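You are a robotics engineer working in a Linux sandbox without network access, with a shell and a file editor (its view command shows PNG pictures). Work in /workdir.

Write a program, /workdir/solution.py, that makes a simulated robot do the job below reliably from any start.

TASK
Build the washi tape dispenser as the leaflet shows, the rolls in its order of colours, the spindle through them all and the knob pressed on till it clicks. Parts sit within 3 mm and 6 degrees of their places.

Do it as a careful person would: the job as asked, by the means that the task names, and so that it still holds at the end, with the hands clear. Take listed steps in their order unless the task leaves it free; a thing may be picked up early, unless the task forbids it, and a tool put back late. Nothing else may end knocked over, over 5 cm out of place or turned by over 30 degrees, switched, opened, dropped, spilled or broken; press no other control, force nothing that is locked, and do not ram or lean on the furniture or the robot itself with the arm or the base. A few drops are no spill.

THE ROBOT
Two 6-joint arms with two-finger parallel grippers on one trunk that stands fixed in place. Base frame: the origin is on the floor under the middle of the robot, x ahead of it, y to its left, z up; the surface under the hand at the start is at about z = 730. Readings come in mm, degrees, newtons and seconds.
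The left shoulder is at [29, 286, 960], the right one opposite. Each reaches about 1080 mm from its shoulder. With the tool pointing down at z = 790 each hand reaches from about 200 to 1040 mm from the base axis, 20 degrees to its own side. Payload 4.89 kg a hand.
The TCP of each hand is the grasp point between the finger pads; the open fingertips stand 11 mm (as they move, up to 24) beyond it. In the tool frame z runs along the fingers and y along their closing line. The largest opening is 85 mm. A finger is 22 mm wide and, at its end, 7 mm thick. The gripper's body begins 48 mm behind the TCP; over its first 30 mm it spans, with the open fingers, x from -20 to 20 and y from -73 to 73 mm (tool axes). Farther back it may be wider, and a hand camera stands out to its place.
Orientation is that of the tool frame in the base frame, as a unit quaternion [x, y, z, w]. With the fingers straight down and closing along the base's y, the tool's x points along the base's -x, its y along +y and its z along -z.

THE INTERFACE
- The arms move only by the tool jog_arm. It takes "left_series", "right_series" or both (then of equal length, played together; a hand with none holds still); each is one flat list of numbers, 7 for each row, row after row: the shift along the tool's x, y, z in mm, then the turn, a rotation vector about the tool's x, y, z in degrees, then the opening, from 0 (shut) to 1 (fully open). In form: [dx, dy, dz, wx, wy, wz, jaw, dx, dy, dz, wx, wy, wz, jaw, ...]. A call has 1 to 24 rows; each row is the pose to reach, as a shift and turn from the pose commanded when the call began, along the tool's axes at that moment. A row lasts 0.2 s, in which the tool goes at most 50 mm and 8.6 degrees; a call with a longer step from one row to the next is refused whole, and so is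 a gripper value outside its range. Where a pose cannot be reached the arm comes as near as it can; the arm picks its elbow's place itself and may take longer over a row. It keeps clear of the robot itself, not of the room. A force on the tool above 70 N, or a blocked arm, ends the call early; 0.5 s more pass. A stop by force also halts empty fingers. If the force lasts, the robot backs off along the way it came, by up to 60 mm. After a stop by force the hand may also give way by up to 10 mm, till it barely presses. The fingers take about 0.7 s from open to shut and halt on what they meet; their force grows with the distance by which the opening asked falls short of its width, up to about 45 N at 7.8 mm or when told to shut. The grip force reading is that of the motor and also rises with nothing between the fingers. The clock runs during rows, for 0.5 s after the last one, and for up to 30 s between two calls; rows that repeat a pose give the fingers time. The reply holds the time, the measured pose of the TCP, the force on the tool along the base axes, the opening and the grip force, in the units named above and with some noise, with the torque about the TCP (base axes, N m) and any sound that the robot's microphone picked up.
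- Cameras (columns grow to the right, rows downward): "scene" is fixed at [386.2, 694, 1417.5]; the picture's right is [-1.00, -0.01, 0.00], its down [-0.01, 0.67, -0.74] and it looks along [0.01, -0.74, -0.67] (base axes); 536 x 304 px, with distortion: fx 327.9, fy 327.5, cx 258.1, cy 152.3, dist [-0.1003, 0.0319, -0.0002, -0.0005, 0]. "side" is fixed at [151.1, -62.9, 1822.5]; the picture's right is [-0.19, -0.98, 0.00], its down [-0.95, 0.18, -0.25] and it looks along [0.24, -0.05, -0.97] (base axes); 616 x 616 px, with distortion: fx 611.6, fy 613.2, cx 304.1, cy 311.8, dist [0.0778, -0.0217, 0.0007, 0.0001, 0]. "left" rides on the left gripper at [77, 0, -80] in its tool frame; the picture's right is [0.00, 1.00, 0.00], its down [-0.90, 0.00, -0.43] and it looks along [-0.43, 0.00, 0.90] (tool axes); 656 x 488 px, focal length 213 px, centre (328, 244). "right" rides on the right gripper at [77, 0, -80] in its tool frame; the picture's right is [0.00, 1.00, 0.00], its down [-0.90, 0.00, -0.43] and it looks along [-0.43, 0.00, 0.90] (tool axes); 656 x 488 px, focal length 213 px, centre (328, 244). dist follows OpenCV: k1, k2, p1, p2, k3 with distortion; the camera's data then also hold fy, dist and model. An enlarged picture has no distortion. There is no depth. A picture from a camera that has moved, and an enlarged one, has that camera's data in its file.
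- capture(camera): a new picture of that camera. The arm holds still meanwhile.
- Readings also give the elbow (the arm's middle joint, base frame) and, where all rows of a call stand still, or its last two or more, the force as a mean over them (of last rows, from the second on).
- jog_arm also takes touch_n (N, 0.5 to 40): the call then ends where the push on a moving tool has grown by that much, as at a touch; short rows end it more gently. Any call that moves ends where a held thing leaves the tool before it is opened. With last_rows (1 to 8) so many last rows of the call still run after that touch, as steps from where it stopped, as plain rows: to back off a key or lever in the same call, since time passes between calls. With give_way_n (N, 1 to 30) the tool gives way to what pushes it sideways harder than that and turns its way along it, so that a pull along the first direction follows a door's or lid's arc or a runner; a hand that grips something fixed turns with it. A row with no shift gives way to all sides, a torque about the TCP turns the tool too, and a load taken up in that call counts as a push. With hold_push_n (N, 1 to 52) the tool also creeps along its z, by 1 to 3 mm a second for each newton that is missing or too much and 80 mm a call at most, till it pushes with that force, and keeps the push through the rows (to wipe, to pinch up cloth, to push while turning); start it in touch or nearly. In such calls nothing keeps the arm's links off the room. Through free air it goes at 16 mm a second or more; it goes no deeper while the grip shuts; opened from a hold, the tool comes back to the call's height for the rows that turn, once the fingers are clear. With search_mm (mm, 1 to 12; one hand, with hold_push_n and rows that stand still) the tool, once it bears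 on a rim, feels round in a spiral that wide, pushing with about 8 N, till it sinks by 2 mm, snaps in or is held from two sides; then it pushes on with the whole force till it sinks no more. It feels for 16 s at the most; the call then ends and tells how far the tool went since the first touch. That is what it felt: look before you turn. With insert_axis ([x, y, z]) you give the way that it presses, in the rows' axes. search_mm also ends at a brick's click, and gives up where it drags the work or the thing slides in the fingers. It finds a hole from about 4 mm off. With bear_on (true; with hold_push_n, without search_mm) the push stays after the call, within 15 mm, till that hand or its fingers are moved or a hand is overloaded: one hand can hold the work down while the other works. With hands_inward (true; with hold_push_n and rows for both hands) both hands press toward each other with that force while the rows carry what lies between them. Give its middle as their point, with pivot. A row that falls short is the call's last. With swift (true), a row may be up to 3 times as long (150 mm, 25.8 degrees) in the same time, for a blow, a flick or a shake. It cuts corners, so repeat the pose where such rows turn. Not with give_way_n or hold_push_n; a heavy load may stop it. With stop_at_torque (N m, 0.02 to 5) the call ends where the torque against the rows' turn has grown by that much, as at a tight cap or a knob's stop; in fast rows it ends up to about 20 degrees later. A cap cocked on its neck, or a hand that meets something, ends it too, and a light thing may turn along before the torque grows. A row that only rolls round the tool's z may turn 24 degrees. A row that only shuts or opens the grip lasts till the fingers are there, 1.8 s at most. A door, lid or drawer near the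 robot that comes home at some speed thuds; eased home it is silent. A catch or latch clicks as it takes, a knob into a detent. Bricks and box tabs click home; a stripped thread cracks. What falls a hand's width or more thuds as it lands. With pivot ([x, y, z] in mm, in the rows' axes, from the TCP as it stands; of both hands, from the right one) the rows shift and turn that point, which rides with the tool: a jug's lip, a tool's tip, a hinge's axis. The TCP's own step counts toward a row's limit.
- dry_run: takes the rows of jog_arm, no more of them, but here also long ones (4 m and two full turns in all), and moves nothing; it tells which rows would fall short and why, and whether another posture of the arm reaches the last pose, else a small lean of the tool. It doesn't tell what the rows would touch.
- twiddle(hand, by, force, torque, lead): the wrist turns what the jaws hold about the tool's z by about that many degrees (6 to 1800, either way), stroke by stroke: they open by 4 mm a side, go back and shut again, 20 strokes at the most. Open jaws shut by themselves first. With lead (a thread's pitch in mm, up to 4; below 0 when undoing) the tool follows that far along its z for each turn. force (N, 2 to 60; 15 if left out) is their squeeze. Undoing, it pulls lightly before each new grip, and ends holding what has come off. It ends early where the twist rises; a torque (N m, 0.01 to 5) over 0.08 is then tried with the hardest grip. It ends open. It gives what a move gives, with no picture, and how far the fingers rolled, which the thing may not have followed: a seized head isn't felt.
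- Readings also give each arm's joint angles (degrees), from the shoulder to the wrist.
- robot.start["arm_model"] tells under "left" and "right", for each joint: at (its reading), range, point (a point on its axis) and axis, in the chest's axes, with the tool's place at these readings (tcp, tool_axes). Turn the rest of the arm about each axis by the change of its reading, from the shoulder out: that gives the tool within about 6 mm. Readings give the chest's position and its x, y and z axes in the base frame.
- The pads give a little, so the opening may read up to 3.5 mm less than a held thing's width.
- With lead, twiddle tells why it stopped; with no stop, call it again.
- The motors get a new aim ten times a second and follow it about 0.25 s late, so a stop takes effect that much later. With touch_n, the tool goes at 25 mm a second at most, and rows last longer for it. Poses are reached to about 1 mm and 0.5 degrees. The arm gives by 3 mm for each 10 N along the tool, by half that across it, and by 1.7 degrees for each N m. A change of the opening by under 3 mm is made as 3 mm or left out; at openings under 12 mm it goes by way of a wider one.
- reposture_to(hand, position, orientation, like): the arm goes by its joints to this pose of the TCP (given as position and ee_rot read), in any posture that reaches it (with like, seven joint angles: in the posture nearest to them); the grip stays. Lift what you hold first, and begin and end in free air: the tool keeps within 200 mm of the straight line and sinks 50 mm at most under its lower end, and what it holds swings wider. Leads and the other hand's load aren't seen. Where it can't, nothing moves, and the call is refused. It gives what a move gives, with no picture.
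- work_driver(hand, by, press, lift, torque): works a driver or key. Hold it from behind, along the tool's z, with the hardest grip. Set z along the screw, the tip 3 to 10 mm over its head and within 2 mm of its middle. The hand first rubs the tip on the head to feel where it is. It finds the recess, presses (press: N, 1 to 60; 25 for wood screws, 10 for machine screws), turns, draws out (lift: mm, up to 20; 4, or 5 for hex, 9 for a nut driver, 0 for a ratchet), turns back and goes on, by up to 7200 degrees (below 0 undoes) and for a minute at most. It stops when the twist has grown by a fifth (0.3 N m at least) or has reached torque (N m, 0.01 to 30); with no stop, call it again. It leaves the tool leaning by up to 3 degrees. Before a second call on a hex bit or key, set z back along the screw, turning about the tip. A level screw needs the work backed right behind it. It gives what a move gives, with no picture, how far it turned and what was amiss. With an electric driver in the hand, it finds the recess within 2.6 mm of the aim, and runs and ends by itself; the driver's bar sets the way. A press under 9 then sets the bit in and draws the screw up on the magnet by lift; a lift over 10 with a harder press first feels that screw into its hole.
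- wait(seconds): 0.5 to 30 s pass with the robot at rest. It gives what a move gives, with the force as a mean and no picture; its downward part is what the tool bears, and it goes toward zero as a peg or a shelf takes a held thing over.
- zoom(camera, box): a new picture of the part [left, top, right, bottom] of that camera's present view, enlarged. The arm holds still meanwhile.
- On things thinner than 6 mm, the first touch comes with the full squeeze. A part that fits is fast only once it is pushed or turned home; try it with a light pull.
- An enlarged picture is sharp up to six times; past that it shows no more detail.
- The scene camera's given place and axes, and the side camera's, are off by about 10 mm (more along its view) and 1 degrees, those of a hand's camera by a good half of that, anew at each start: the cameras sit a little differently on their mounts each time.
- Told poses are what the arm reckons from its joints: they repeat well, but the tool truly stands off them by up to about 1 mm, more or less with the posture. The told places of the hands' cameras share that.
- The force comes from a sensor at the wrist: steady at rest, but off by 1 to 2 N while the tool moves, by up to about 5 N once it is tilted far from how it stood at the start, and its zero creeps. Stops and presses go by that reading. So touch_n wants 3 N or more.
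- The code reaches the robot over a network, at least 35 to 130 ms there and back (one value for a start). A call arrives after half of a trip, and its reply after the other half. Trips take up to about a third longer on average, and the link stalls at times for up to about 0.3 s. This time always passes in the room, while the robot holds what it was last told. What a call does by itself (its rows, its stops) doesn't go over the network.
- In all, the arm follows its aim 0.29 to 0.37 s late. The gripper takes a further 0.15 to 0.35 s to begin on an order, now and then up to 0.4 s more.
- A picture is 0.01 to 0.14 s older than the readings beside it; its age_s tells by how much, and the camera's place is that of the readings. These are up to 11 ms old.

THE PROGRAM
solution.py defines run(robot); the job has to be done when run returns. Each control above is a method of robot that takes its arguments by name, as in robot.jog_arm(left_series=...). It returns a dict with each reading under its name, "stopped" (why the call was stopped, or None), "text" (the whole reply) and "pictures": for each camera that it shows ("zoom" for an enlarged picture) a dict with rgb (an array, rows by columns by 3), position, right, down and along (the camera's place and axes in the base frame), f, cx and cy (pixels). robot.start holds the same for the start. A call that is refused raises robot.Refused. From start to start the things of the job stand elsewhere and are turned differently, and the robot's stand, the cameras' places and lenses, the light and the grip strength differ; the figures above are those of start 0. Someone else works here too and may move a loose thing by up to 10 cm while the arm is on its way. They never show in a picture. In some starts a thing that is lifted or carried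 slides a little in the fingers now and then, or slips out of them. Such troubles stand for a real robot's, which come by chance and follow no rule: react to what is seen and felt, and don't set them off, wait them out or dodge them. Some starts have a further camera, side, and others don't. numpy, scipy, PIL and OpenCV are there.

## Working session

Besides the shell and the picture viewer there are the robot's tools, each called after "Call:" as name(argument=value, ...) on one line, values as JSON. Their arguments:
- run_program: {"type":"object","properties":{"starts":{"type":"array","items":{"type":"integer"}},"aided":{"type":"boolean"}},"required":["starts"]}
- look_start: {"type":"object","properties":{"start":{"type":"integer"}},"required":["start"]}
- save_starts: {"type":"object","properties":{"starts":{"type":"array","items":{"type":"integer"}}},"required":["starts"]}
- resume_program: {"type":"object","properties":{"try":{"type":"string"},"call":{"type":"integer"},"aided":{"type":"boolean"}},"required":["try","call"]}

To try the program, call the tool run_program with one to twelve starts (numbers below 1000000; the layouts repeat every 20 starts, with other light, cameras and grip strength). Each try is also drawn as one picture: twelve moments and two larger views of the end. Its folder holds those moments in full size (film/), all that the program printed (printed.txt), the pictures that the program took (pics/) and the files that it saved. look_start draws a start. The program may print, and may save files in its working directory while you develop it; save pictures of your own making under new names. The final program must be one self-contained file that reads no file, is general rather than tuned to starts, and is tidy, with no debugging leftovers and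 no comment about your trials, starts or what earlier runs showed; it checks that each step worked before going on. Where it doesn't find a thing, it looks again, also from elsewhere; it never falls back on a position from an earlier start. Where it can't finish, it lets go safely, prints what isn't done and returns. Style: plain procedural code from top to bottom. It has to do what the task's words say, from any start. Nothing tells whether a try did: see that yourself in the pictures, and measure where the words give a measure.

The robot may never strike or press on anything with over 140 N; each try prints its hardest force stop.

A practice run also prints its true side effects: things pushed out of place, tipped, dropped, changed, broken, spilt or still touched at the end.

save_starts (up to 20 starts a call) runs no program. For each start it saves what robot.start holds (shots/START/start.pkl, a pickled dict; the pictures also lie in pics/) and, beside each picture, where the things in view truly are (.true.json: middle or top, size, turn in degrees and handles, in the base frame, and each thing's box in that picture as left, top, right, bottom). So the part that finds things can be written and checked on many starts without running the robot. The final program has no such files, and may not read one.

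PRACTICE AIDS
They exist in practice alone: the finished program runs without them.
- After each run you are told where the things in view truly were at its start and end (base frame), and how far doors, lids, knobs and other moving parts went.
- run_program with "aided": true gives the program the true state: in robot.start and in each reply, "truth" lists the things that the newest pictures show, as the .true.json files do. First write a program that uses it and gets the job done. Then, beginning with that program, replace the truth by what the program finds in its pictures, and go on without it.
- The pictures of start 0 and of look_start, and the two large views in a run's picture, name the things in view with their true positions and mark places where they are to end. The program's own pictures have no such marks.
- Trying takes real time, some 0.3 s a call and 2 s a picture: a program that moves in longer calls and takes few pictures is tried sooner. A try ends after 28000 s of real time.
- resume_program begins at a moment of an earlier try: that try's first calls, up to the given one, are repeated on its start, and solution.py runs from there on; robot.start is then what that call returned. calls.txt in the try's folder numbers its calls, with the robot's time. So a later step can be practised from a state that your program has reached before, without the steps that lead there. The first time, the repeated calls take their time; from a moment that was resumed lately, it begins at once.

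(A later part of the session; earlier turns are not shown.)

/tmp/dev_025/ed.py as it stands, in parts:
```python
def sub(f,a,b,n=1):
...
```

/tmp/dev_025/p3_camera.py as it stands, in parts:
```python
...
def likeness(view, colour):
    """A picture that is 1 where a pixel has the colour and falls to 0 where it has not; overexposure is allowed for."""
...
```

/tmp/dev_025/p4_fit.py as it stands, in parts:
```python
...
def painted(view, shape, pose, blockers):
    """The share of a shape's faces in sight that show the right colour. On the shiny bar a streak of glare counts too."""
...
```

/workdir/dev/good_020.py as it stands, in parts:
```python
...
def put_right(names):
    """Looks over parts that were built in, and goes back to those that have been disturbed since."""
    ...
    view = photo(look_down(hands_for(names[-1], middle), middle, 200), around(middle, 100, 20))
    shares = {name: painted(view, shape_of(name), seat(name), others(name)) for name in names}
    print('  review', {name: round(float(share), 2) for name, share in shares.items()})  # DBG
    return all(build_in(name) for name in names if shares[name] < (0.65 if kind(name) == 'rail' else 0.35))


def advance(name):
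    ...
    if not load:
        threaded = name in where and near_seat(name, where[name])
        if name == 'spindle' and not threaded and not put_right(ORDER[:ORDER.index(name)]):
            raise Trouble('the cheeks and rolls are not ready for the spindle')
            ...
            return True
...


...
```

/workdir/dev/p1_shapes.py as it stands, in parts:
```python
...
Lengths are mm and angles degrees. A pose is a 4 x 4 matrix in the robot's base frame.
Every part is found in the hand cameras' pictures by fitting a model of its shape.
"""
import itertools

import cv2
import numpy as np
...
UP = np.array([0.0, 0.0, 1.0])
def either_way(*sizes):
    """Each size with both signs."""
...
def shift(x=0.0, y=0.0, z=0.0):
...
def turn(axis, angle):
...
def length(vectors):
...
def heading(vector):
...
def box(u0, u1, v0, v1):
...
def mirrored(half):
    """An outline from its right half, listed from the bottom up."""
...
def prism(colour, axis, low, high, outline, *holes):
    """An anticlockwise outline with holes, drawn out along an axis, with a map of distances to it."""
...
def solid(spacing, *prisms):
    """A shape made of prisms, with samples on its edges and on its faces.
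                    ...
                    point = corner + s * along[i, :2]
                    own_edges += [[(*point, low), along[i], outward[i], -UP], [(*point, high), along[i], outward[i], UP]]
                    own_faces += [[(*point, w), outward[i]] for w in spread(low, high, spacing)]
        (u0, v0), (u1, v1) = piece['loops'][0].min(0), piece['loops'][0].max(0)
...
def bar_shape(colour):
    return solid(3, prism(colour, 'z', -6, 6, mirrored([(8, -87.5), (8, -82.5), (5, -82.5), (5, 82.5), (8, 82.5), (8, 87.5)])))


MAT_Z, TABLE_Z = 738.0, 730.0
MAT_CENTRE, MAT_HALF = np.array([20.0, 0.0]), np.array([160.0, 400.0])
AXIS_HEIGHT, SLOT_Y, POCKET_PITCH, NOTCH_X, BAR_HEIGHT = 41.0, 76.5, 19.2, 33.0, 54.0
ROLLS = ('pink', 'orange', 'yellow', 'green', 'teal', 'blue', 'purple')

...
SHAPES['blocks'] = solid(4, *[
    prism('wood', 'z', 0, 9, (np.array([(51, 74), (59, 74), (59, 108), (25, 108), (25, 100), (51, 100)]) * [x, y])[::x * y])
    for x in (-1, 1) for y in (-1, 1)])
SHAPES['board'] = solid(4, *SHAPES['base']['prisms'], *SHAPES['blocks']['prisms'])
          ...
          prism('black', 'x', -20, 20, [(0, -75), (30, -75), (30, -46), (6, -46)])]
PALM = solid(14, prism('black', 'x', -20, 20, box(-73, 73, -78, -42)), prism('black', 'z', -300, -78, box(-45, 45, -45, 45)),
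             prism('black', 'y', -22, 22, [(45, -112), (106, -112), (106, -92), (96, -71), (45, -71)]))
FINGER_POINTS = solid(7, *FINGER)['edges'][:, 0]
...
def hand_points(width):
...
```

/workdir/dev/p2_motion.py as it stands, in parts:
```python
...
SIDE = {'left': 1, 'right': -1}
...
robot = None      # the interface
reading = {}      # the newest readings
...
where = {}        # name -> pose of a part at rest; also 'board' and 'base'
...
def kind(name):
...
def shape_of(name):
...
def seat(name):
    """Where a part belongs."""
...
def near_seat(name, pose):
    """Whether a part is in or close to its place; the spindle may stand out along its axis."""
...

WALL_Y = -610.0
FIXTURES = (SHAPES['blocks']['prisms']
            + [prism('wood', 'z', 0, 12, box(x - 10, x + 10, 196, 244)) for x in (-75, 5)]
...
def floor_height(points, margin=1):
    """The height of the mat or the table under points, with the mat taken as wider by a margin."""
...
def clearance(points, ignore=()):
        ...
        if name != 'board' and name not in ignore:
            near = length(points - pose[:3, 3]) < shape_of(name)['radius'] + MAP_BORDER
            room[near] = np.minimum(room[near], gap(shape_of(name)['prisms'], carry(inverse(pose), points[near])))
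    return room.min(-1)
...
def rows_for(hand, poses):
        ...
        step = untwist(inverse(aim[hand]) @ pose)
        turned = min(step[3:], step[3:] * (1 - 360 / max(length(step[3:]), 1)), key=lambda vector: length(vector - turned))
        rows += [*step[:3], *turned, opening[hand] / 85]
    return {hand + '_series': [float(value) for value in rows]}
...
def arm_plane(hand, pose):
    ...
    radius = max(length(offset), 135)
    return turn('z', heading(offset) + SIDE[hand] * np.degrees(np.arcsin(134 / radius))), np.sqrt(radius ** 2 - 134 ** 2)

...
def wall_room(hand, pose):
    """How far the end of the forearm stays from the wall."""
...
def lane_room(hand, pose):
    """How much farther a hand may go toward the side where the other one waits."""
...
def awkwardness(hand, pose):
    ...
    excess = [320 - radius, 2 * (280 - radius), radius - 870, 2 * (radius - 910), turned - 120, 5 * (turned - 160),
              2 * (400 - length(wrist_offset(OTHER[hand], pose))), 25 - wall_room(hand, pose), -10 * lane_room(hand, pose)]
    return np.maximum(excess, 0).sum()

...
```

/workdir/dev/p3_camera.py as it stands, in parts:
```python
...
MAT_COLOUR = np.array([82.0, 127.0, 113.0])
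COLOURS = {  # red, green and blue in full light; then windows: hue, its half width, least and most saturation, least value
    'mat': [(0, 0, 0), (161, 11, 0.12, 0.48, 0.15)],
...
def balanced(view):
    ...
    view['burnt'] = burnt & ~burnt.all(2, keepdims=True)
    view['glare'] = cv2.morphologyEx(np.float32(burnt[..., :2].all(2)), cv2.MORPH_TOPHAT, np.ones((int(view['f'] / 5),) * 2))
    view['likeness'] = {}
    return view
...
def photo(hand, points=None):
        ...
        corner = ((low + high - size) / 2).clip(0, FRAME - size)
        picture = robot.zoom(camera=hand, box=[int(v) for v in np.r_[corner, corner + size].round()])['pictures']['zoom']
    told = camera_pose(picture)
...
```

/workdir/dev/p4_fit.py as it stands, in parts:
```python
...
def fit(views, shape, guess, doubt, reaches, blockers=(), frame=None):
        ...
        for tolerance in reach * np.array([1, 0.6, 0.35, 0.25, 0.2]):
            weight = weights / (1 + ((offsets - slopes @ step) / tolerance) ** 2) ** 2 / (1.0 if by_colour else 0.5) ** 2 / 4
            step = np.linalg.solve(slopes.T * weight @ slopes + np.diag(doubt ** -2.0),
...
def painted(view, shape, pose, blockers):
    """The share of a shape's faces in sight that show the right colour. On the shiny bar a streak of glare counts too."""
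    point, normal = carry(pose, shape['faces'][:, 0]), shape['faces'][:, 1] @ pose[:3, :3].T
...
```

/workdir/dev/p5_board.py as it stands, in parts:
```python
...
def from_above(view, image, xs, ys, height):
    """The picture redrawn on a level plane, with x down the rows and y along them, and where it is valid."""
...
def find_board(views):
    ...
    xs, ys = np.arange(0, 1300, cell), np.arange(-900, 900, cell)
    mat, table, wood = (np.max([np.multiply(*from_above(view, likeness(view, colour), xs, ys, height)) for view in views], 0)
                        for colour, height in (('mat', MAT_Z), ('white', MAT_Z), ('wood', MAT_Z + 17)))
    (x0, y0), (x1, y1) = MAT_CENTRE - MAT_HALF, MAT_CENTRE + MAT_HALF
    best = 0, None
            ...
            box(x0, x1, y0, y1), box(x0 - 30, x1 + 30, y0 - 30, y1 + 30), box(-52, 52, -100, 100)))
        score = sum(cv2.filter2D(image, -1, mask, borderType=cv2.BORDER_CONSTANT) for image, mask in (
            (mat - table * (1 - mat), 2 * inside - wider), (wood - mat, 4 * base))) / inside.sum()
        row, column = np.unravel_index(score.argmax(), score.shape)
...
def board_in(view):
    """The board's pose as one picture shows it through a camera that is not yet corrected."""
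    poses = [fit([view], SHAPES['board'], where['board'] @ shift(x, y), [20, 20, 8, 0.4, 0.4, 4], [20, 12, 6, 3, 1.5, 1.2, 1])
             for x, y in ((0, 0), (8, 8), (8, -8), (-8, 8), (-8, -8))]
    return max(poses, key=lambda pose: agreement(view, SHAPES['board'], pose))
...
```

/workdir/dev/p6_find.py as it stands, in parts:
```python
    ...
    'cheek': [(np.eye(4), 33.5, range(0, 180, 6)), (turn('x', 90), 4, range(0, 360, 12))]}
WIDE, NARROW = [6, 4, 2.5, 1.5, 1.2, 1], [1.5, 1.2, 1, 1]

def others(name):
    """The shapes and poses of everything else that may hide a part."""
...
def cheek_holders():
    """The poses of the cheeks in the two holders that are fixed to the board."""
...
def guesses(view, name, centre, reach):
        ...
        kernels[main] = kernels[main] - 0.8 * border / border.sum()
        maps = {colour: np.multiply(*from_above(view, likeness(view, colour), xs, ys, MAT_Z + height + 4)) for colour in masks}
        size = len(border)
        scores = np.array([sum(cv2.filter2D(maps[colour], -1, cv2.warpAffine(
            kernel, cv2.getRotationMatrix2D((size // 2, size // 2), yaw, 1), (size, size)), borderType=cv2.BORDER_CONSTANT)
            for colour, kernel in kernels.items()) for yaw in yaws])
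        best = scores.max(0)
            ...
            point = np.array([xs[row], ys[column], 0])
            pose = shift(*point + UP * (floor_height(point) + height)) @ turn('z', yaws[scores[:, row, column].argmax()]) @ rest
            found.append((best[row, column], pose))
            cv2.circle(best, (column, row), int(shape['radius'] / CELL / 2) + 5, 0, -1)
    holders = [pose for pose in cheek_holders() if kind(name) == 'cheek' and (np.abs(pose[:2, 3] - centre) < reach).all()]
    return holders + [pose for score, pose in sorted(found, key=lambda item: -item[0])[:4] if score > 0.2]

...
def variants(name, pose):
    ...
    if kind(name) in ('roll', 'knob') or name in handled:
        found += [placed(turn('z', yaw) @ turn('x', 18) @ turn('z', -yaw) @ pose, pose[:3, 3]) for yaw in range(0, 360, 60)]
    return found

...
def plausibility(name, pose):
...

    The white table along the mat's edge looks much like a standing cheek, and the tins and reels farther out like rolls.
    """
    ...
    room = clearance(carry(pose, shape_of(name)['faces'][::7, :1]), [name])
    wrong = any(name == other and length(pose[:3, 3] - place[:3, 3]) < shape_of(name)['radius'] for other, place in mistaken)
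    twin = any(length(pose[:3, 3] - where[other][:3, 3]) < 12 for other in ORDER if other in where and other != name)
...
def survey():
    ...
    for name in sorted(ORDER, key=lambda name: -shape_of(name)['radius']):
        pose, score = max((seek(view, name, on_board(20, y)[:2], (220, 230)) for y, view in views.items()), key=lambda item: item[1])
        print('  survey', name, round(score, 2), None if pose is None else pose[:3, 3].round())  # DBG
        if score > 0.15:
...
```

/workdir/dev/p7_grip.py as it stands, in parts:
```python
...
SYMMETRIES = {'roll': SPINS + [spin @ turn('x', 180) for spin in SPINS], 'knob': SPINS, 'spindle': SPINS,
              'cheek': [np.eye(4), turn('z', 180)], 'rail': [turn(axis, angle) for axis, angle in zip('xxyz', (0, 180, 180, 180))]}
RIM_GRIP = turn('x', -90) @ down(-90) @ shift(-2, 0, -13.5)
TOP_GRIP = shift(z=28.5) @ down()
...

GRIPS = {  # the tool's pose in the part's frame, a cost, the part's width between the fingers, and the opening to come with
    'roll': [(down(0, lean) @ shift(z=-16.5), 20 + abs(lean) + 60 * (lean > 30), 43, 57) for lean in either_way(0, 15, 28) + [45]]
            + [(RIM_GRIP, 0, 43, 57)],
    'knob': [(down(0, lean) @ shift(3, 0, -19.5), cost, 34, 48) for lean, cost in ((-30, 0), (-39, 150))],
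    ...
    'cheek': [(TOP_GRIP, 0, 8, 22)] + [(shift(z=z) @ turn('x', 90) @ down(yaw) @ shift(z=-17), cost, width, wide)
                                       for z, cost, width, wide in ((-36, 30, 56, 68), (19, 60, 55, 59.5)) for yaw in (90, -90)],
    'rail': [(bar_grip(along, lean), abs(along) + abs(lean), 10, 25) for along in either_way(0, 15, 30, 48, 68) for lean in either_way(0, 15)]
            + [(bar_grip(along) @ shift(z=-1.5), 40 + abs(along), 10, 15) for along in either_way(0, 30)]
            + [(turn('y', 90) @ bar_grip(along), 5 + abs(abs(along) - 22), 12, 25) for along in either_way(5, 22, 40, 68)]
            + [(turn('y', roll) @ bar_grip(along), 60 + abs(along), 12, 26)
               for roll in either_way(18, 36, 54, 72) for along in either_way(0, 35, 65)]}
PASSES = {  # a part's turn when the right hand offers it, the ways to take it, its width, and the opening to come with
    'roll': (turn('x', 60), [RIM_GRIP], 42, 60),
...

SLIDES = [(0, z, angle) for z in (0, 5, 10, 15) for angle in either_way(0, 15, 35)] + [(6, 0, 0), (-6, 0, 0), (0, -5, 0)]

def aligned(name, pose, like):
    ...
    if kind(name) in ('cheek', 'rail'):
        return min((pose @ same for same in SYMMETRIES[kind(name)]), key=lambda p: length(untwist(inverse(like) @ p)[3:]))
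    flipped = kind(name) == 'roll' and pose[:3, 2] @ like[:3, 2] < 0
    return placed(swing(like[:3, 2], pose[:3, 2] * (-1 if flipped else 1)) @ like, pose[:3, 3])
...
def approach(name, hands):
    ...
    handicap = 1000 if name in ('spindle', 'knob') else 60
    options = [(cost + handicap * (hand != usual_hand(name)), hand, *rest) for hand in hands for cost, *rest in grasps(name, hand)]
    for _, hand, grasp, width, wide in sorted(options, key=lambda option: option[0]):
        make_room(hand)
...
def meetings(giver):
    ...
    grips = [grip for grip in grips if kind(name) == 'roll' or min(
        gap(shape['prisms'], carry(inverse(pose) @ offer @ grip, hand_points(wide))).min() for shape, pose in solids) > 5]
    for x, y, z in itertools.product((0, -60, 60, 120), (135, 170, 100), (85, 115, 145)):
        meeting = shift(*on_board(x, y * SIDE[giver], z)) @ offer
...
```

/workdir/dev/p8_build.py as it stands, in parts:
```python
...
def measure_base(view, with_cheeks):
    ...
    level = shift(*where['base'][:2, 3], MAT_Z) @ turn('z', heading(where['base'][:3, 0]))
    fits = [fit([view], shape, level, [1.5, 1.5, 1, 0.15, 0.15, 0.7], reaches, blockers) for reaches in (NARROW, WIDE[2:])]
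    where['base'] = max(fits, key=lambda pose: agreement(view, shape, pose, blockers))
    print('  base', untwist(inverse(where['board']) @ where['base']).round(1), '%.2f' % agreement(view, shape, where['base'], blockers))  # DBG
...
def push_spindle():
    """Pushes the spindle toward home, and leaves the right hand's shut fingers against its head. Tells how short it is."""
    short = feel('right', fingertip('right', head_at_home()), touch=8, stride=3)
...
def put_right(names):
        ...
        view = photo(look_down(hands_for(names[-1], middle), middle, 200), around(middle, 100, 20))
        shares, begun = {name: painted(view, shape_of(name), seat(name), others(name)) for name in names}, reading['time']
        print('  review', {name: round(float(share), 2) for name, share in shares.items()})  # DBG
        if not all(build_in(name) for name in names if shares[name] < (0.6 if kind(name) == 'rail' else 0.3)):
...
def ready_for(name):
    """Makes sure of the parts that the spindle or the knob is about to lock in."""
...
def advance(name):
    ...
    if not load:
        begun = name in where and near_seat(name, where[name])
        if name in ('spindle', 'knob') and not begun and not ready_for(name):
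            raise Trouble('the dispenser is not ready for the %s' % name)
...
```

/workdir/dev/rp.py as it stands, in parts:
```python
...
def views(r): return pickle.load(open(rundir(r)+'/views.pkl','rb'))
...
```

```bash
cd /workdir; cp solution.py /tmp/before.py; cd dev; cat > /tmp/x.py <<'E'
from ed import *
P1,P2,P3,P4,P5,P6,P7,P8='p1_shapes.py p2_motion.py p3_camera.py p4_fit.py p5_board.py p6_find.py p7_grip.py p8_build.py'.split()
sub(P1,'''Every part is found in the hand cameras' pictures by fitting a model of its shape.
''','''Every part is found in the hand cameras' pictures by fitting a model of its shape.

The cameras are first corrected on the grid of the mat. Then each part in turn is found, taken, measured in the
fingers, put in its place and looked at there. A step that goes wrong raises Trouble, and the part is sought anew.
''')
sub(P1,'''own_edges += [[(*point, low), along[i], outward[i], -UP], [(*point, high), along[i], outward[i], UP]]''',
'''own_edges += [[(*point, low), along[i], outward[i], -UP],
                                  [(*point, high), along[i], outward[i], UP]]''')
sub(P1,'''    return solid(3, prism(colour, 'z', -6, 6, mirrored([(8, -87.5), (8, -82.5), (5, -82.5), (5, 82.5), (8, 82.5), (8, 87.5)])))''',
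'''    return solid(3, prism(colour, 'z', -6, 6,
                          mirrored([(8, -87.5), (8, -82.5), (5, -82.5), (5, 82.5), (8, 82.5), (8, 87.5)])))''')
sub(P1,'''    prism('wood', 'z', 0, 9, (np.array([(51, 74)''','''    prism('wood', 'z', 0, 9,
          (np.array([(51, 74)''')
sub(P1,'''box(-73, 73, -78, -42)), prism('black', 'z', -300''','''box(-73, 73, -78, -42)),
             prism('black', 'z', -300''')
sub(P1,'''MAT_Z, TABLE_Z = 738.0, 730.0
''','''# The board's frame lies on the mat under the middle of the dispenser's base, with y along the spindle.
MAT_Z, TABLE_Z = 738.0, 730.0
''')
sub(P1,'''ROLLS = ('pink', 'orange', 'yellow', 'green', 'teal', 'blue', 'purple')''',
'''ROLLS = ('pink', 'orange', 'yellow', 'green', 'teal', 'blue', 'purple')  # the leaflet's order, from the knob's end''')
sub(P2,'''max(length(step[3:]), 1)), key=lambda vector''','''max(length(step[3:]), 1)),
                     key=lambda vector''')
sub(P2,'''    return turn('z', heading(offset) + SIDE[hand] * np.degrees(np.arcsin(134 / radius))), np.sqrt(radius ** 2 - 134 ** 2)''',
'''    return (turn('z', heading(offset) + SIDE[hand] * np.degrees(np.arcsin(134 / radius))),
            np.sqrt(radius ** 2 - 134 ** 2))''')
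sub(P2,'''25 - wall_room(hand, pose), -10 * lane_room(hand, pose)]''','''25 - wall_room(hand, pose),
              -10 * lane_room(hand, pose)]''')
sub(P2,'''WALL_Y = -610.0
''','''# What the hands have to keep clear of, in the board's frame: the wall, and the board's blocks, holders and rests.
WALL_Y = -610.0
''')
sub(P3,'''COLOURS = {  # red, green and blue in full light; then windows: hue, its half width, least and most saturation, least value''',
'''# Red, green and blue in full light; then windows: hue, its half width, least and most saturation, least value.
COLOURS = {''')
sub(P3,'''cv2.MORPH_TOPHAT, np.ones(''','''cv2.MORPH_TOPHAT,
                                     np.ones(''')
sub(P3,'''        picture = robot.zoom(camera=hand, box=[int(v) for v in np.r_[corner, corner + size].round()])['pictures']['zoom']''',
'''        window = [int(v) for v in np.r_[corner, corner + size].round()]
        picture = robot.zoom(camera=hand, box=window)['pictures']['zoom']''')
sub(P4,'''            weight = weights / (1 + ((offsets - slopes @ step) / tolerance) ** 2) ** 2 / (1.0 if by_colour else 0.5) ** 2 / 4''',
'''            weight = weights / (1 + ((offsets - slopes @ step) / tolerance) ** 2) ** 2 / (4 if by_colour else 1)''')
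sub(P4,'''On the shiny bar a streak of glare counts too.''','''On the shiny bar, glare counts too.''')
sub(P5,'''    mat, table, wood = (np.max([np.multiply(*from_above(view, likeness(view, colour), xs, ys, height)) for view in views], 0)
                        for colour, height in (('mat', MAT_Z), ('white', MAT_Z), ('wood', MAT_Z + 17)))''',
'''    mat, table, wood = (
        np.max([np.multiply(*from_above(view, likeness(view, colour), xs, ys, height)) for view in views], 0)
        for colour, height in (('mat', MAT_Z), ('white', MAT_Z), ('wood', MAT_Z + 17)))''')
sub(P5,'''[20, 20, 8, 0.4, 0.4, 4], [20, 12, 6, 3, 1.5, 1.2, 1])''','''[20, 20, 8, 0.4, 0.4, 4],
                 [20, 12, 6, 3, 1.5, 1.2, 1])''')
sub(P6,'''MAT_Z + height + 4)) for colour in masks}''','''MAT_Z + height + 4))
                for colour in masks}''')
sub(P6,'''        scores = np.array([sum(cv2.filter2D(maps[colour], -1, cv2.warpAffine(
            kernel, cv2.getRotationMatrix2D((size // 2, size // 2), yaw, 1), (size, size)), borderType=cv2.BORDER_CONSTANT)
            for colour, kernel in kernels.items()) for yaw in yaws])''',
'''        spins = [cv2.getRotationMatrix2D((size // 2, size // 2), yaw, 1) for yaw in yaws]
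        scores = np.array([
            sum(cv2.filter2D(maps[colour], -1, cv2.warpAffine(kernel, spin, (size, size)), None, (-1, -1), 0, BLANK)
                for colour, kernel in kernels.items()) for spin in spins])'''.replace(", None, (-1, -1), 0, BLANK)",",\n                             borderType=cv2.BORDER_CONSTANT)"))
sub(P6,'''            pose = shift(*point + UP * (floor_height(point) + height)) @ turn('z', yaws[scores[:, row, column].argmax()]) @ rest
''','''            yaw = yaws[scores[:, row, column].argmax()]
            pose = shift(*point + UP * (floor_height(point) + height)) @ turn('z', yaw) @ rest
''')
sub(P6,'''    holders = [pose for pose in cheek_holders() if kind''','''    holders = [pose for pose in cheek_holders()
               if kind''')
sub(P6,'''@ pose, pose[:3, 3]) for yaw in range(0, 360, 60)]''','''@ pose, pose[:3, 3])
                  for yaw in range(0, 360, 60)]''')
sub(P6,'''The white table along the mat's edge looks much like a standing cheek, and the tins and reels farther out like rolls.''',
'''The white table along the mat's edge looks like a standing cheek, and the tins and reels farther out like rolls.''')
sub(P6,'''< shape_of(name)['radius'] for other, place in mistaken)''','''< shape_of(name)['radius']
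                for other, place in mistaken)''')
sub(P6,'''for y, view in views.items()), key=lambda item: item[1])''','''for y, view in views.items()),
                          key=lambda item: item[1])''')
sub(P6,'''WIDE, NARROW = [6, 4, 2.5, 1.5, 1.2, 1], [1.5, 1.2, 1, 1]''','''WIDE, NARROW = [6, 4, 2.5, 1.5, 1.2, 1], [1.5, 1.2, 1, 1]  # search widths for a rough guess and for a good one''')
sub(P7,'''turn('z', 180)], 'rail': [turn(axis''','''turn('z', 180)],
              'rail': [turn(axis''')
sub(P7,'''GRIPS = {  # the tool's pose in the part's frame, a cost, the part's width between the fingers, and the opening to come with''',
'''# The tool's pose in the part's frame, a cost, the part's width between the fingers, and the opening to come with.
GRIPS = {''')
sub(P7,'''43, 57) for lean in either_way(0, 15, 28) + [45]]''','''43, 57)
             for lean in either_way(0, 15, 28) + [45]]''')
sub(P7,'''(19, 60, 55, 59.5)) for yaw in (90, -90)],''','''(19, 60, 55, 59.5))
                                       for yaw in (90, -90)],''')
sub(P7,'''10, 25) for along in either_way(0, 15, 30, 48, 68) for lean''','''10, 25)
             for along in either_way(0, 15, 30, 48, 68) for lean''')
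sub(P7,'''12, 25) for along in either_way(5, 22, 40, 68)]''','''12, 25)
               for along in either_way(5, 22, 40, 68)]''')
sub(P7,'''PASSES = {  # a part's turn when the right hand offers it, the ways to take it, its width, and the opening to come with''',
'''
# A part's turn when the right hand offers it, the ways to take it, its width, and the opening to come with.
PASSES = {''')
sub(P7,'''SLIDES = [(0, z, angle) for z in (0, 5, 10, 15) for angle in either_way(0, 15, 35)] + [(6, 0, 0), (-6, 0, 0), (0, -5, 0)]''',
'''# How a part may have slid in the fingers: along the tool's x and z, and about its y.
SLIDES = ([(0, z, angle) for z in (0, 5, 10, 15) for angle in either_way(0, 15, 35)]
          + [(6, 0, 0), (-6, 0, 0), (0, -5, 0)])''')
sub(P7,'''SYMMETRIES[kind(name)]), key=lambda p: length''','''SYMMETRIES[kind(name)]),
                   key=lambda p: length''')
sub(P7,'''hand, *rest) for hand in hands for cost''','''hand, *rest)
               for hand in hands for cost''')
sub(P7,'''hand_points(wide))).min() for shape, pose in solids) > 5]''','''hand_points(wide))).min()
        for shape, pose in solids) > 5]''')
sub(P8,'''reaches, blockers) for reaches in (NARROW, WIDE[2:])]''','''reaches, blockers)
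            for reaches in (NARROW, WIDE[2:])]''')
sub(P8,'''"""Pushes the spindle toward home, and leaves the right hand's shut fingers against its head. Tells how short it is."""''',
'''"""Pushes the spindle toward home with the right hand's shut fingers, which stay there. Tells how short it is."""''')
sub(P8,'''        shares, begun = {name: painted(view, shape_of(name), seat(name), others(name)) for name in names}, reading['time']
''','''        shares = {name: painted(view, shape_of(name), seat(name), others(name)) for name in names}
        begun = reading['time']
''')
sub(P8,'''        begun = name in where and near_seat(name, where[name])
        if name in ('spindle', 'knob') and not begun and not ready_for(name):''','''        threaded = name in where and near_seat(name, where[name])
        if name in ('spindle', 'knob') and not threaded and not ready_for(name):''')
E
PYTHONPATH=. python3 /tmp/x.py; cd ..; FINAL=1 python3 dev/build.py; awk 'length>120 {print FNR": "length": "$0}' solution.py; python3 - <<'E'
import ast,difflib
a,b=(ast.unparse(ast.parse(open(f).read())).split('\n') for f in('/tmp/before.py','/workdir/solution.py'))
print('\n'.join(l[:220] for l in difflib.unified_diff(a,b,n=0,lineterm='') if not l.startswith('@@')))
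E
grep -n "#" solution.py | grep -v "# -----" | cut -c1-140 | wc -l; grep -n -i -E "debug|DBG|truth|open\(|start [0-9]|trial|earlier" solution.py
```

```text
1764 lines
--- 
+++ 
+
+The cameras are first corrected on the grid of the mat. Then each part in turn is found, taken, measured in the
+fingers, put in its place and looked at there. A step that goes wrong raises Trouble, and the part is sought anew.
-        picture = robot.zoom(camera=hand, box=[int(v) for v in np.r_[corner, corner + size].round()])['pictures']['zoom']
+        window = [int(v) for v in np.r_[corner, corner + size].round()]
+        picture = robot.zoom(camera=hand, box=window)['pictures']['zoom']
-            weight = weights / (1 + ((offsets - slopes @ step) / tolerance) ** 2) ** 2 / (1.0 if by_colour else 0.5) ** 2 / 4
+            weight = weights / (1 + ((offsets - slopes @ step) / tolerance) ** 2) ** 2 / (4 if by_colour else 1)
-    """The share of a shape's faces in sight that show the right colour. On the shiny bar a streak of glare counts too."""
+    """The share of a shape's faces in sight that show the right colour. On the shiny bar, glare counts too."""
-        scores = np.array([sum((cv2.filter2D(maps[colour], -1, cv2.warpAffine(kernel, cv2.getRotationMatrix2D((size // 2, size // 2), yaw, 1), (size, size)), borderType=cv2.BORDER_CONSTANT) for colour, kernel in kernels
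+        spins = [cv2.getRotationMatrix2D((size // 2, size // 2), yaw, 1) for yaw in yaws]
+        scores = np.array([sum((cv2.filter2D(maps[colour], -1, cv2.warpAffine(kernel, spin, (size, size)), borderType=cv2.BORDER_CONSTANT) for colour, kernel in kernels.items())) for spin in spins])
-            pose = shift(*point + UP * (floor_height(point) + height)) @ turn('z', yaws[scores[:, row, column].argmax()]) @ rest
+            yaw = yaws[scores[:, row, column].argmax()]
+            pose = shift(*point + UP * (floor_height(point) + height)) @ turn('z', yaw) @ rest
-    The white table along the mat's edge looks much like a standing cheek, and the tins and reels farther out like rolls.
+    The white table along the mat's edge looks like a standing cheek, and the tins and reels farther out like rolls.
-    """Pushes the spindle toward home, and leaves the right hand's shut fingers against its head. Tells how short it is."""
+    """Pushes the spindle toward home with the right hand's shut fingers, which stay there. Tells how short it is."""
-        shares, begun = ({name: painted(view, shape_of(name), seat(name), others(name)) for name in names}, reading['time'])
+        shares = {name: painted(view, shape_of(name), seat(name), others(name)) for name in names}
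+        begun = reading['time']
-        begun = name in where and near_seat(name, where[name])
-        if name in ('spindle', 'knob') and (not begun) and (not ready_for(name)):
+        threaded = name in where and near_seat(name, where[name])
+        if name in ('spindle', 'knob') and (not threaded) and (not ready_for(name)):
29
1023:    trials = [(guess, [4, 4, 0.5, 0.3, 0.3, 6], WIDE), (guess, [1.5, 1.5, 1, 1, 1, 1], NARROW),
1025:    fits = [fit(views, shape, start, doubt, reaches, blockers, np.eye(4)) for start, doubt, reaches in trials]
```

```bash
cd /workdir; wc -l solution.py; grep -n "trials" solution.py dev/p*.py; ls
```

```text
1763 solution.py
solution.py:1023:    trials = [(guess, [4, 4, 0.5, 0.3, 0.3, 6], WIDE), (guess, [1.5, 1.5, 1, 1, 1, 1], NARROW),
solution.py:1025:    fits = [fit(views, shape, start, doubt, reaches, blockers, np.eye(4)) for start, doubt, reaches in trials]
dev/p6_find.py:92:    trials = [(guess, [4, 4, 0.5, 0.3, 0.3, 6], WIDE), (guess, [1.5, 1.5, 1, 1, 1, 1], NARROW),
dev/p6_find.py:94:    fits = [fit(views, shape, start, doubt, reaches, blockers, np.eye(4)) for start, doubt, reaches in trials]
alltruth.txt
dev
pics
runs
shots
solution.py
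start0
```

```bash
cd /workdir; sed -n 1,330p solution.py
```

```text
"""Builds the washi tape dispenser: cheeks, rolls, spindle, knob, back rail and front bar.

Lengths are mm and angles degrees. A pose is a 4 x 4 matrix in the robot's base frame.
Every part is found in the hand cameras' pictures by fitting a model of its shape.

The cameras are first corrected on the grid of the mat. Then each part in turn is found, taken, measured in the
fingers, put in its place and looked at there. A step that goes wrong raises Trouble, and the part is sought anew.
"""
import itertools

import cv2
import numpy as np
from scipy.ndimage import gaussian_filter1d
from scipy.optimize import least_squares
from scipy.spatial.transform import Rotation

# ---------------------------------------------------------------- poses

UP = np.array([0.0, 0.0, 1.0])


def either_way(*sizes):
    """Each size with both signs."""
    return [sign * size for size in sizes for sign in ((1, -1) if size else (1,))]


def shift(x=0.0, y=0.0, z=0.0):
    pose = np.eye(4)
    pose[:3, 3] = x, y, z
    return pose


def twist(step):
    """The pose for a shift and a rotation vector."""
    pose = shift(*step[:3])
    pose[:3, :3] = Rotation.from_rotvec(step[3:], degrees=True).as_matrix()
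    return pose


def untwist(pose):
    return np.r_[pose[:3, 3], Rotation.from_matrix(pose[:3, :3]).as_rotvec(degrees=True)]


def turn(axis, angle):
    return twist(np.eye(6)[3 + 'xyz'.index(axis)] * angle)


def inverse(pose):
    return np.linalg.inv(pose)


def carry(pose, points):
    return np.asarray(points, float) @ pose[:3, :3].T + pose[:3, 3]


def placed(pose, point):
    """The same orientation at another point."""
    return shift(*(point - pose[:3, 3])) @ pose


def raised(pose, height):
    return shift(z=height) @ pose


def length(vectors):
    return np.linalg.norm(vectors, axis=-1)


def angle_between(a, b):
    return np.degrees(np.arctan2(length(np.cross(a, b)), np.dot(a, b)))


def swing(a, b):
    """The smallest turn that takes direction a to direction b."""
    axis = np.cross(a, b)
    return twist(np.r_[0, 0, 0, axis / max(length(axis), 1e-9) * angle_between(a, b)])


def heading(vector):
    return np.degrees(np.arctan2(vector[1], vector[0]))


def down(yaw=0.0, lean=0.0):
    """Fingers downward. At yaw 0 the camera is on the robot's side; a lean raises the camera."""
    return turn('z', yaw) @ turn('y', 180 + lean)


def tilt_of(pose):
    """How far the fingers are from pointing straight down."""
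    return angle_between(pose[:3, 2], -UP)


# ---------------------------------------------------------------- shapes

MAP_SCALE = 4
MAP_BORDER = 25


def ring(radius):
    angles = np.linspace(0, 2 * np.pi, 48, endpoint=False)
    return radius * np.c_[np.cos(angles), np.sin(angles)]


def box(u0, u1, v0, v1):
    return np.array([(u0, v0), (u1, v0), (u1, v1), (u0, v1)], float)


def mirrored(half):
    """An outline from its right half, listed from the bottom up."""
    return np.vstack([half, np.array(half)[::-1] * [-1, 1]])


def prism(colour, axis, low, high, outline, *holes):
    """An anticlockwise outline with holes, drawn out along an axis, with a map of distances to it."""
    loops = [np.array(outline, float)] + [hole[::-1] for hole in holes]
    origin = loops[0].min(0) - MAP_BORDER
    width, height = ((np.ptp(loops[0], axis=0) + 2 * MAP_BORDER) * MAP_SCALE).astype(int)
    mask = np.zeros((height, width), np.uint8)
    for index, loop in enumerate(loops):
        cv2.fillPoly(mask, [np.round((loop - origin) * MAP_SCALE).astype(np.int32)], int(index == 0))
    distance = cv2.distanceTransform(1 - mask, cv2.DIST_L2, 5) - cv2.distanceTransform(mask, cv2.DIST_L2, 5)
    order = {'x': [1, 2, 0], 'y': [0, 2, 1], 'z': [0, 1, 2]}[axis]
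    return dict(colour=colour, order=order, low=low, high=high, loops=loops, origin=origin, map=distance / MAP_SCALE)


def gap(prisms, points):
    """The distance of points from a solid, below zero inside; it is capped far from the solid."""
    nearest = np.full(points.shape[:-1], float(MAP_BORDER))
    for piece in prisms:
        u, v, w = (points[..., index] for index in piece['order'])
        rows, columns = piece['map'].shape
        across = piece['map'][((v - piece['origin'][1]) * MAP_SCALE + 0.5).clip(0, rows - 1).astype(int),
                              ((u - piece['origin'][0]) * MAP_SCALE + 0.5).clip(0, columns - 1).astype(int)]
        nearest = np.minimum(nearest, np.maximum(across, np.maximum(piece['low'] - w, w - piece['high'])))
    return nearest


def spread(low, high, spacing):
    count = max(1, round((high - low) / spacing))
    return low + (np.arange(count) + 0.5) * (high - low) / count


def solid(spacing, *prisms):
    """A shape made of prisms, with samples on its edges and on its faces.

    An edge sample is a point, the edge's direction and the normals of the two faces that meet there.
    A face sample is a point and its normal. Each sample has the colour of its prism.
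    """
    edges, faces, edge_colours, face_colours = [], [], [], []
    for piece in prisms:
        low, high, own_edges, own_faces = piece['low'], piece['high'], [], []
        for loop in piece['loops']:
            sides = np.roll(loop, -1, 0) - loop
            along = np.c_[sides / length(sides)[:, None], np.zeros(len(loop))]
            outward = np.cross(along, UP)
            for i, corner in enumerate(loop):
                for w in spread(low, high, spacing):
                    own_edges.append([(*corner, w), UP, outward[i - 1], outward[i]])
                for s in spread(0, length(sides[i]), spacing):
                    point = corner + s * along[i, :2]
                    own_edges += [[(*point, low), along[i], outward[i], -UP],
                                  [(*point, high), along[i], outward[i], UP]]
                    own_faces += [[(*point, w), outward[i]] for w in spread(low, high, spacing)]
        (u0, v0), (u1, v1) = piece['loops'][0].min(0), piece['loops'][0].max(0)
        for point in itertools.product(spread(u0, u1, spacing), spread(v0, v1, spacing)):
            if piece['map'][tuple(((point - piece['origin']) * MAP_SCALE).astype(int)[::-1])] < -0.6:
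                own_faces += [[(*point, low), -UP], [(*point, high), UP]]
        back = np.argsort(piece['order'])
        edges.append(np.array(own_edges)[..., back])
        faces.append(np.array(own_faces).reshape(-1, 2, 3)[..., back])
        edge_colours += [piece['colour']] * len(own_edges)
        face_colours += [piece['colour']] * len(own_faces)
    edges, faces = np.vstack(edges), np.vstack(faces)
    point, _, first, second = edges.transpose(1, 0, 2)
    bare_edges = gap(prisms, point + 0.6 * (first + second)) > 0
    bare_faces = gap(prisms, faces[:, 0] + 0.8 * faces[:, 1]) > 0
    seam = (gap(prisms, point + 0.7 * (first - second)) < 0) & (np.abs((first * second).sum(1)) < 0.1)
    return dict(prisms=list(prisms), radius=length(point).max(), edges=edges[bare_edges], faces=faces[bare_faces],
                seam=seam[bare_edges], edge_colours=np.array(edge_colours)[bare_edges],
                face_colours=np.array(face_colours)[bare_faces])


def roll_shape(colour):
    return solid(2.5, prism(colour, 'z', -7.5, 7.5, ring(21.5), ring(16.9)),
                 prism('wood', 'z', -7.5, 7.5, ring(16.9), ring(15.4)))


def bar_shape(colour):
    return solid(3, prism(colour, 'z', -6, 6,
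                          mirrored([(8, -87.5), (8, -82.5), (5, -82.5), (5, 82.5), (8, 82.5), (8, 87.5)])))


# The board's frame lies on the mat under the middle of the dispenser's base, with y along the spindle.
MAT_Z, TABLE_Z = 738.0, 730.0
MAT_CENTRE, MAT_HALF = np.array([20.0, 0.0]), np.array([160.0, 400.0])
AXIS_HEIGHT, SLOT_Y, POCKET_PITCH, NOTCH_X, BAR_HEIGHT = 41.0, 76.5, 19.2, 33.0, 54.0
ROLLS = ('pink', 'orange', 'yellow', 'green', 'teal', 'blue', 'purple')  # the leaflet's order, from the knob's end

SHAPES = {colour: roll_shape(colour) for colour in ROLLS}
SHAPES['rail'], SHAPES['bar'] = bar_shape('brown'), bar_shape('gold')
SHAPES['knob'] = solid(2.5, prism('red', 'z', -8, 8, ring(17)))
SHAPES['spindle'] = solid(4, prism('red', 'z', -91, -77.6, ring(17)), prism('wood', 'z', -77.6, 81.5, ring(12)),
                          prism('wood', 'z', 81.5, 92.6, ring(6)))
CHEEK = mirrored([(26, 0), (28, 2), (28, 10), (44, 10), (44, 50), (39.7, 50), (38.5, 48.8), (38.5, 40), (27.5, 40),
                  (27.5, 48.8), (26.3, 50), (20, 50), (12, 57)]) - [0, 33.5]
SHAPES['cheek'] = solid(3, prism('white', 'y', -4, 4, CHEEK, ring(13)))
SHAPES['base'] = solid(
    4, prism('wood', 'z', 0, 17.2, mirrored([(44, -98), (48.2, -96.2), (50, -92), (50, 92), (48.2, 96.2), (44, 98)]),
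             box(-28.5, 28.5, -81, -72), box(-28.5, 28.5, 72, 81)),
    prism('wood', 'y', -68, 68, mirrored([(22.3, 15), (22.3, 28), (19.6, 28), (4.2, 17.2)])),
    *[prism('wood', 'y', y - 1.2, y + 1.2, box(-19, 19, 16, 26.7)) for y in POCKET_PITCH * np.arange(-3.5, 4)])
SHAPES['blocks'] = solid(4, *[
    prism('wood', 'z', 0, 9,
          (np.array([(51, 74), (59, 74), (59, 108), (25, 108), (25, 100), (51, 100)]) * [x, y])[::x * y])
    for x in (-1, 1) for y in (-1, 1)])
SHAPES['board'] = solid(4, *SHAPES['base']['prisms'], *SHAPES['blocks']['prisms'])
SHAPES['frame'] = solid(3, *SHAPES['base']['prisms'],
                        *[prism('white', 'y', y - 4, y + 4, CHEEK + [0, AXIS_HEIGHT]) for y in (-SLOT_Y, SLOT_Y)])

FINGER = [prism('black', 'x', -11, 11, [(0, -75), (34, -75), (34, -46), (15, -22), (7, -8), (7, 0), (0, 0)]),
          prism('black', 'x', -20, 20, [(0, -75), (30, -75), (30, -46), (6, -46)])]
PALM = solid(14, prism('black', 'x', -20, 20, box(-73, 73, -78, -42)),
             prism('black', 'z', -300, -78, box(-45, 45, -45, 45)),
             prism('black', 'y', -22, 22, [(45, -112), (106, -112), (106, -92), (96, -71), (45, -71)]))
FINGER_POINTS = solid(7, *FINGER)['edges'][:, 0]


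def tip_reach(width):
    """How far the fingertips stand beyond the TCP at an opening."""
    return np.interp(width, [0, 20, 43, 60, 85], [24, 23.7, 22, 19, 11])


def finger_poses(width):
    return [turn('z', yaw) @ shift(0, width / 2, tip_reach(width)) for yaw in (0, 180)]


def hand_points(width):
    return np.vstack([PALM['edges'][:, 0]] + [carry(pose, FINGER_POINTS) for pose in finger_poses(width)])


# ---------------------------------------------------------------- what is known

SIDE = {'left': 1, 'right': -1}
OTHER = {'left': 'right', 'right': 'left'}
ORDER = ('left cheek', 'right cheek', *ROLLS, 'spindle', 'knob', 'rail', 'bar')
PARK_Y = {'left': 430.0, 'right': -360.0}   # where each hand waits along the board while the other works
TIME_LIMIT = 2400.0                         # no new attempt is begun after this time
MOST_TILT = 68.0                            # a hand that leans more brings its wrist too near the table
COMPLIANCE = np.array([0.15, 0.15, 0.3])    # mm that a hand gives for each newton, along the tool's axes

robot = None      # the interface
reading = {}      # the newest readings
aim = {}          # hand -> the pose last commanded
opening = {}      # hand -> the opening last commanded
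mount = {}        # hand -> the correction of its camera's place
load = {}         # hand -> (name, pose in the tool frame) of the part that it holds
where = {}        # name -> pose of a part at rest; also 'board' and 'base'
mistaken = []     # names and poses that a second look did not bear out
failed = {}       # name -> tool poses of the grasps that failed on it
unloaded = {}     # hand -> its force reading before it touched anything
handled = {}      # name -> when a part was last picked up; such a part may lie any way up
heard = set()     # the sounds since the knob was picked up
done = set()      # the parts that have been seen in their places


class Trouble(Exception):
    """A step did not go as planned; the job is taken up again after a new look."""


def kind(name):
    return 'roll' if name in ROLLS else 'rail' if name == 'bar' else name.split()[-1]


def shape_of(name):
    return SHAPES[name.split()[-1]]


def tool(hand):
    pose = shift(*reading[hand + '_position'])
    pose[:3, :3] = Rotation.from_quat(reading[hand + '_ee_rot']).as_matrix()
    return pose


def force(hand):
    return np.array(reading[hand + '_wrist_force'], float)


def on_board(x=0.0, y=0.0, z=0.0):
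    return carry(where['board'], [x, y, z])


def seat(name):
    """Where a part belongs."""
    if kind(name) == 'cheek':
        return where['base'] @ shift(0, SLOT_Y * SIDE[name.split()[0]], AXIS_HEIGHT)
    if kind(name) == 'roll':
        return where['base'] @ shift(0, POCKET_PITCH * (3 - ROLLS.index(name)), AXIS_HEIGHT) @ turn('x', 90)
    if kind(name) == 'rail':
        return where['base'] @ shift(NOTCH_X if name == 'rail' else -NOTCH_X, 0, BAR_HEIGHT)
    return where['base'] @ shift(0, {'spindle': -3.5, 'knob': 87.5}[name], AXIS_HEIGHT - 0.5) @ turn('x', -90)


def near_seat(name, pose):
    """Whether a part is in or close to its place; the spindle may stand out along its axis."""
    offset = (pose - seat(name))[:3, 3] * [1, 0.1 if name == 'spindle' else 1, 1]
    return length(offset) < 12


# What the hands have to keep clear of, in the board's frame: the wall, and the board's blocks, holders and rests.
WALL_Y = -610.0
FIXTURES = (SHAPES['blocks']['prisms']
            + [prism('wood', 'z', 0, 12, box(x - 10, x + 10, 196, 244)) for x in (-75, 5)]
            + [prism('wood', 'z', 0, 12, box(116, 144, y - 5.5, y + 5.5)) for y in (-39.5, 58.5)]
            + [prism('wood', 'z', 0, 7, box(78, 152, y - 3, y + 3)) for y in (195, 295)])


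def floor_height(points, margin=1):
    """The height of the mat or the table under points, with the mat taken as wider by a margin."""
    local = carry(inverse(where['board']), points)
    return np.where((np.abs(local[..., :2] - MAT_CENTRE) < MAT_HALF + margin).all(-1), MAT_Z, TABLE_Z)


def fallen(name, pose):
    """The pose in which a part has dropped straight down onto the mat or the table."""
    points = carry(pose, shape_of(name)['edges'][:, 0])
    return raised(pose, (floor_height(points) - points[:, 2]).max())


def clearance(points, ignore=()):
    """For each set of points, the least distance to the leaflet, the wall, the board's fittings and the parts."""
```

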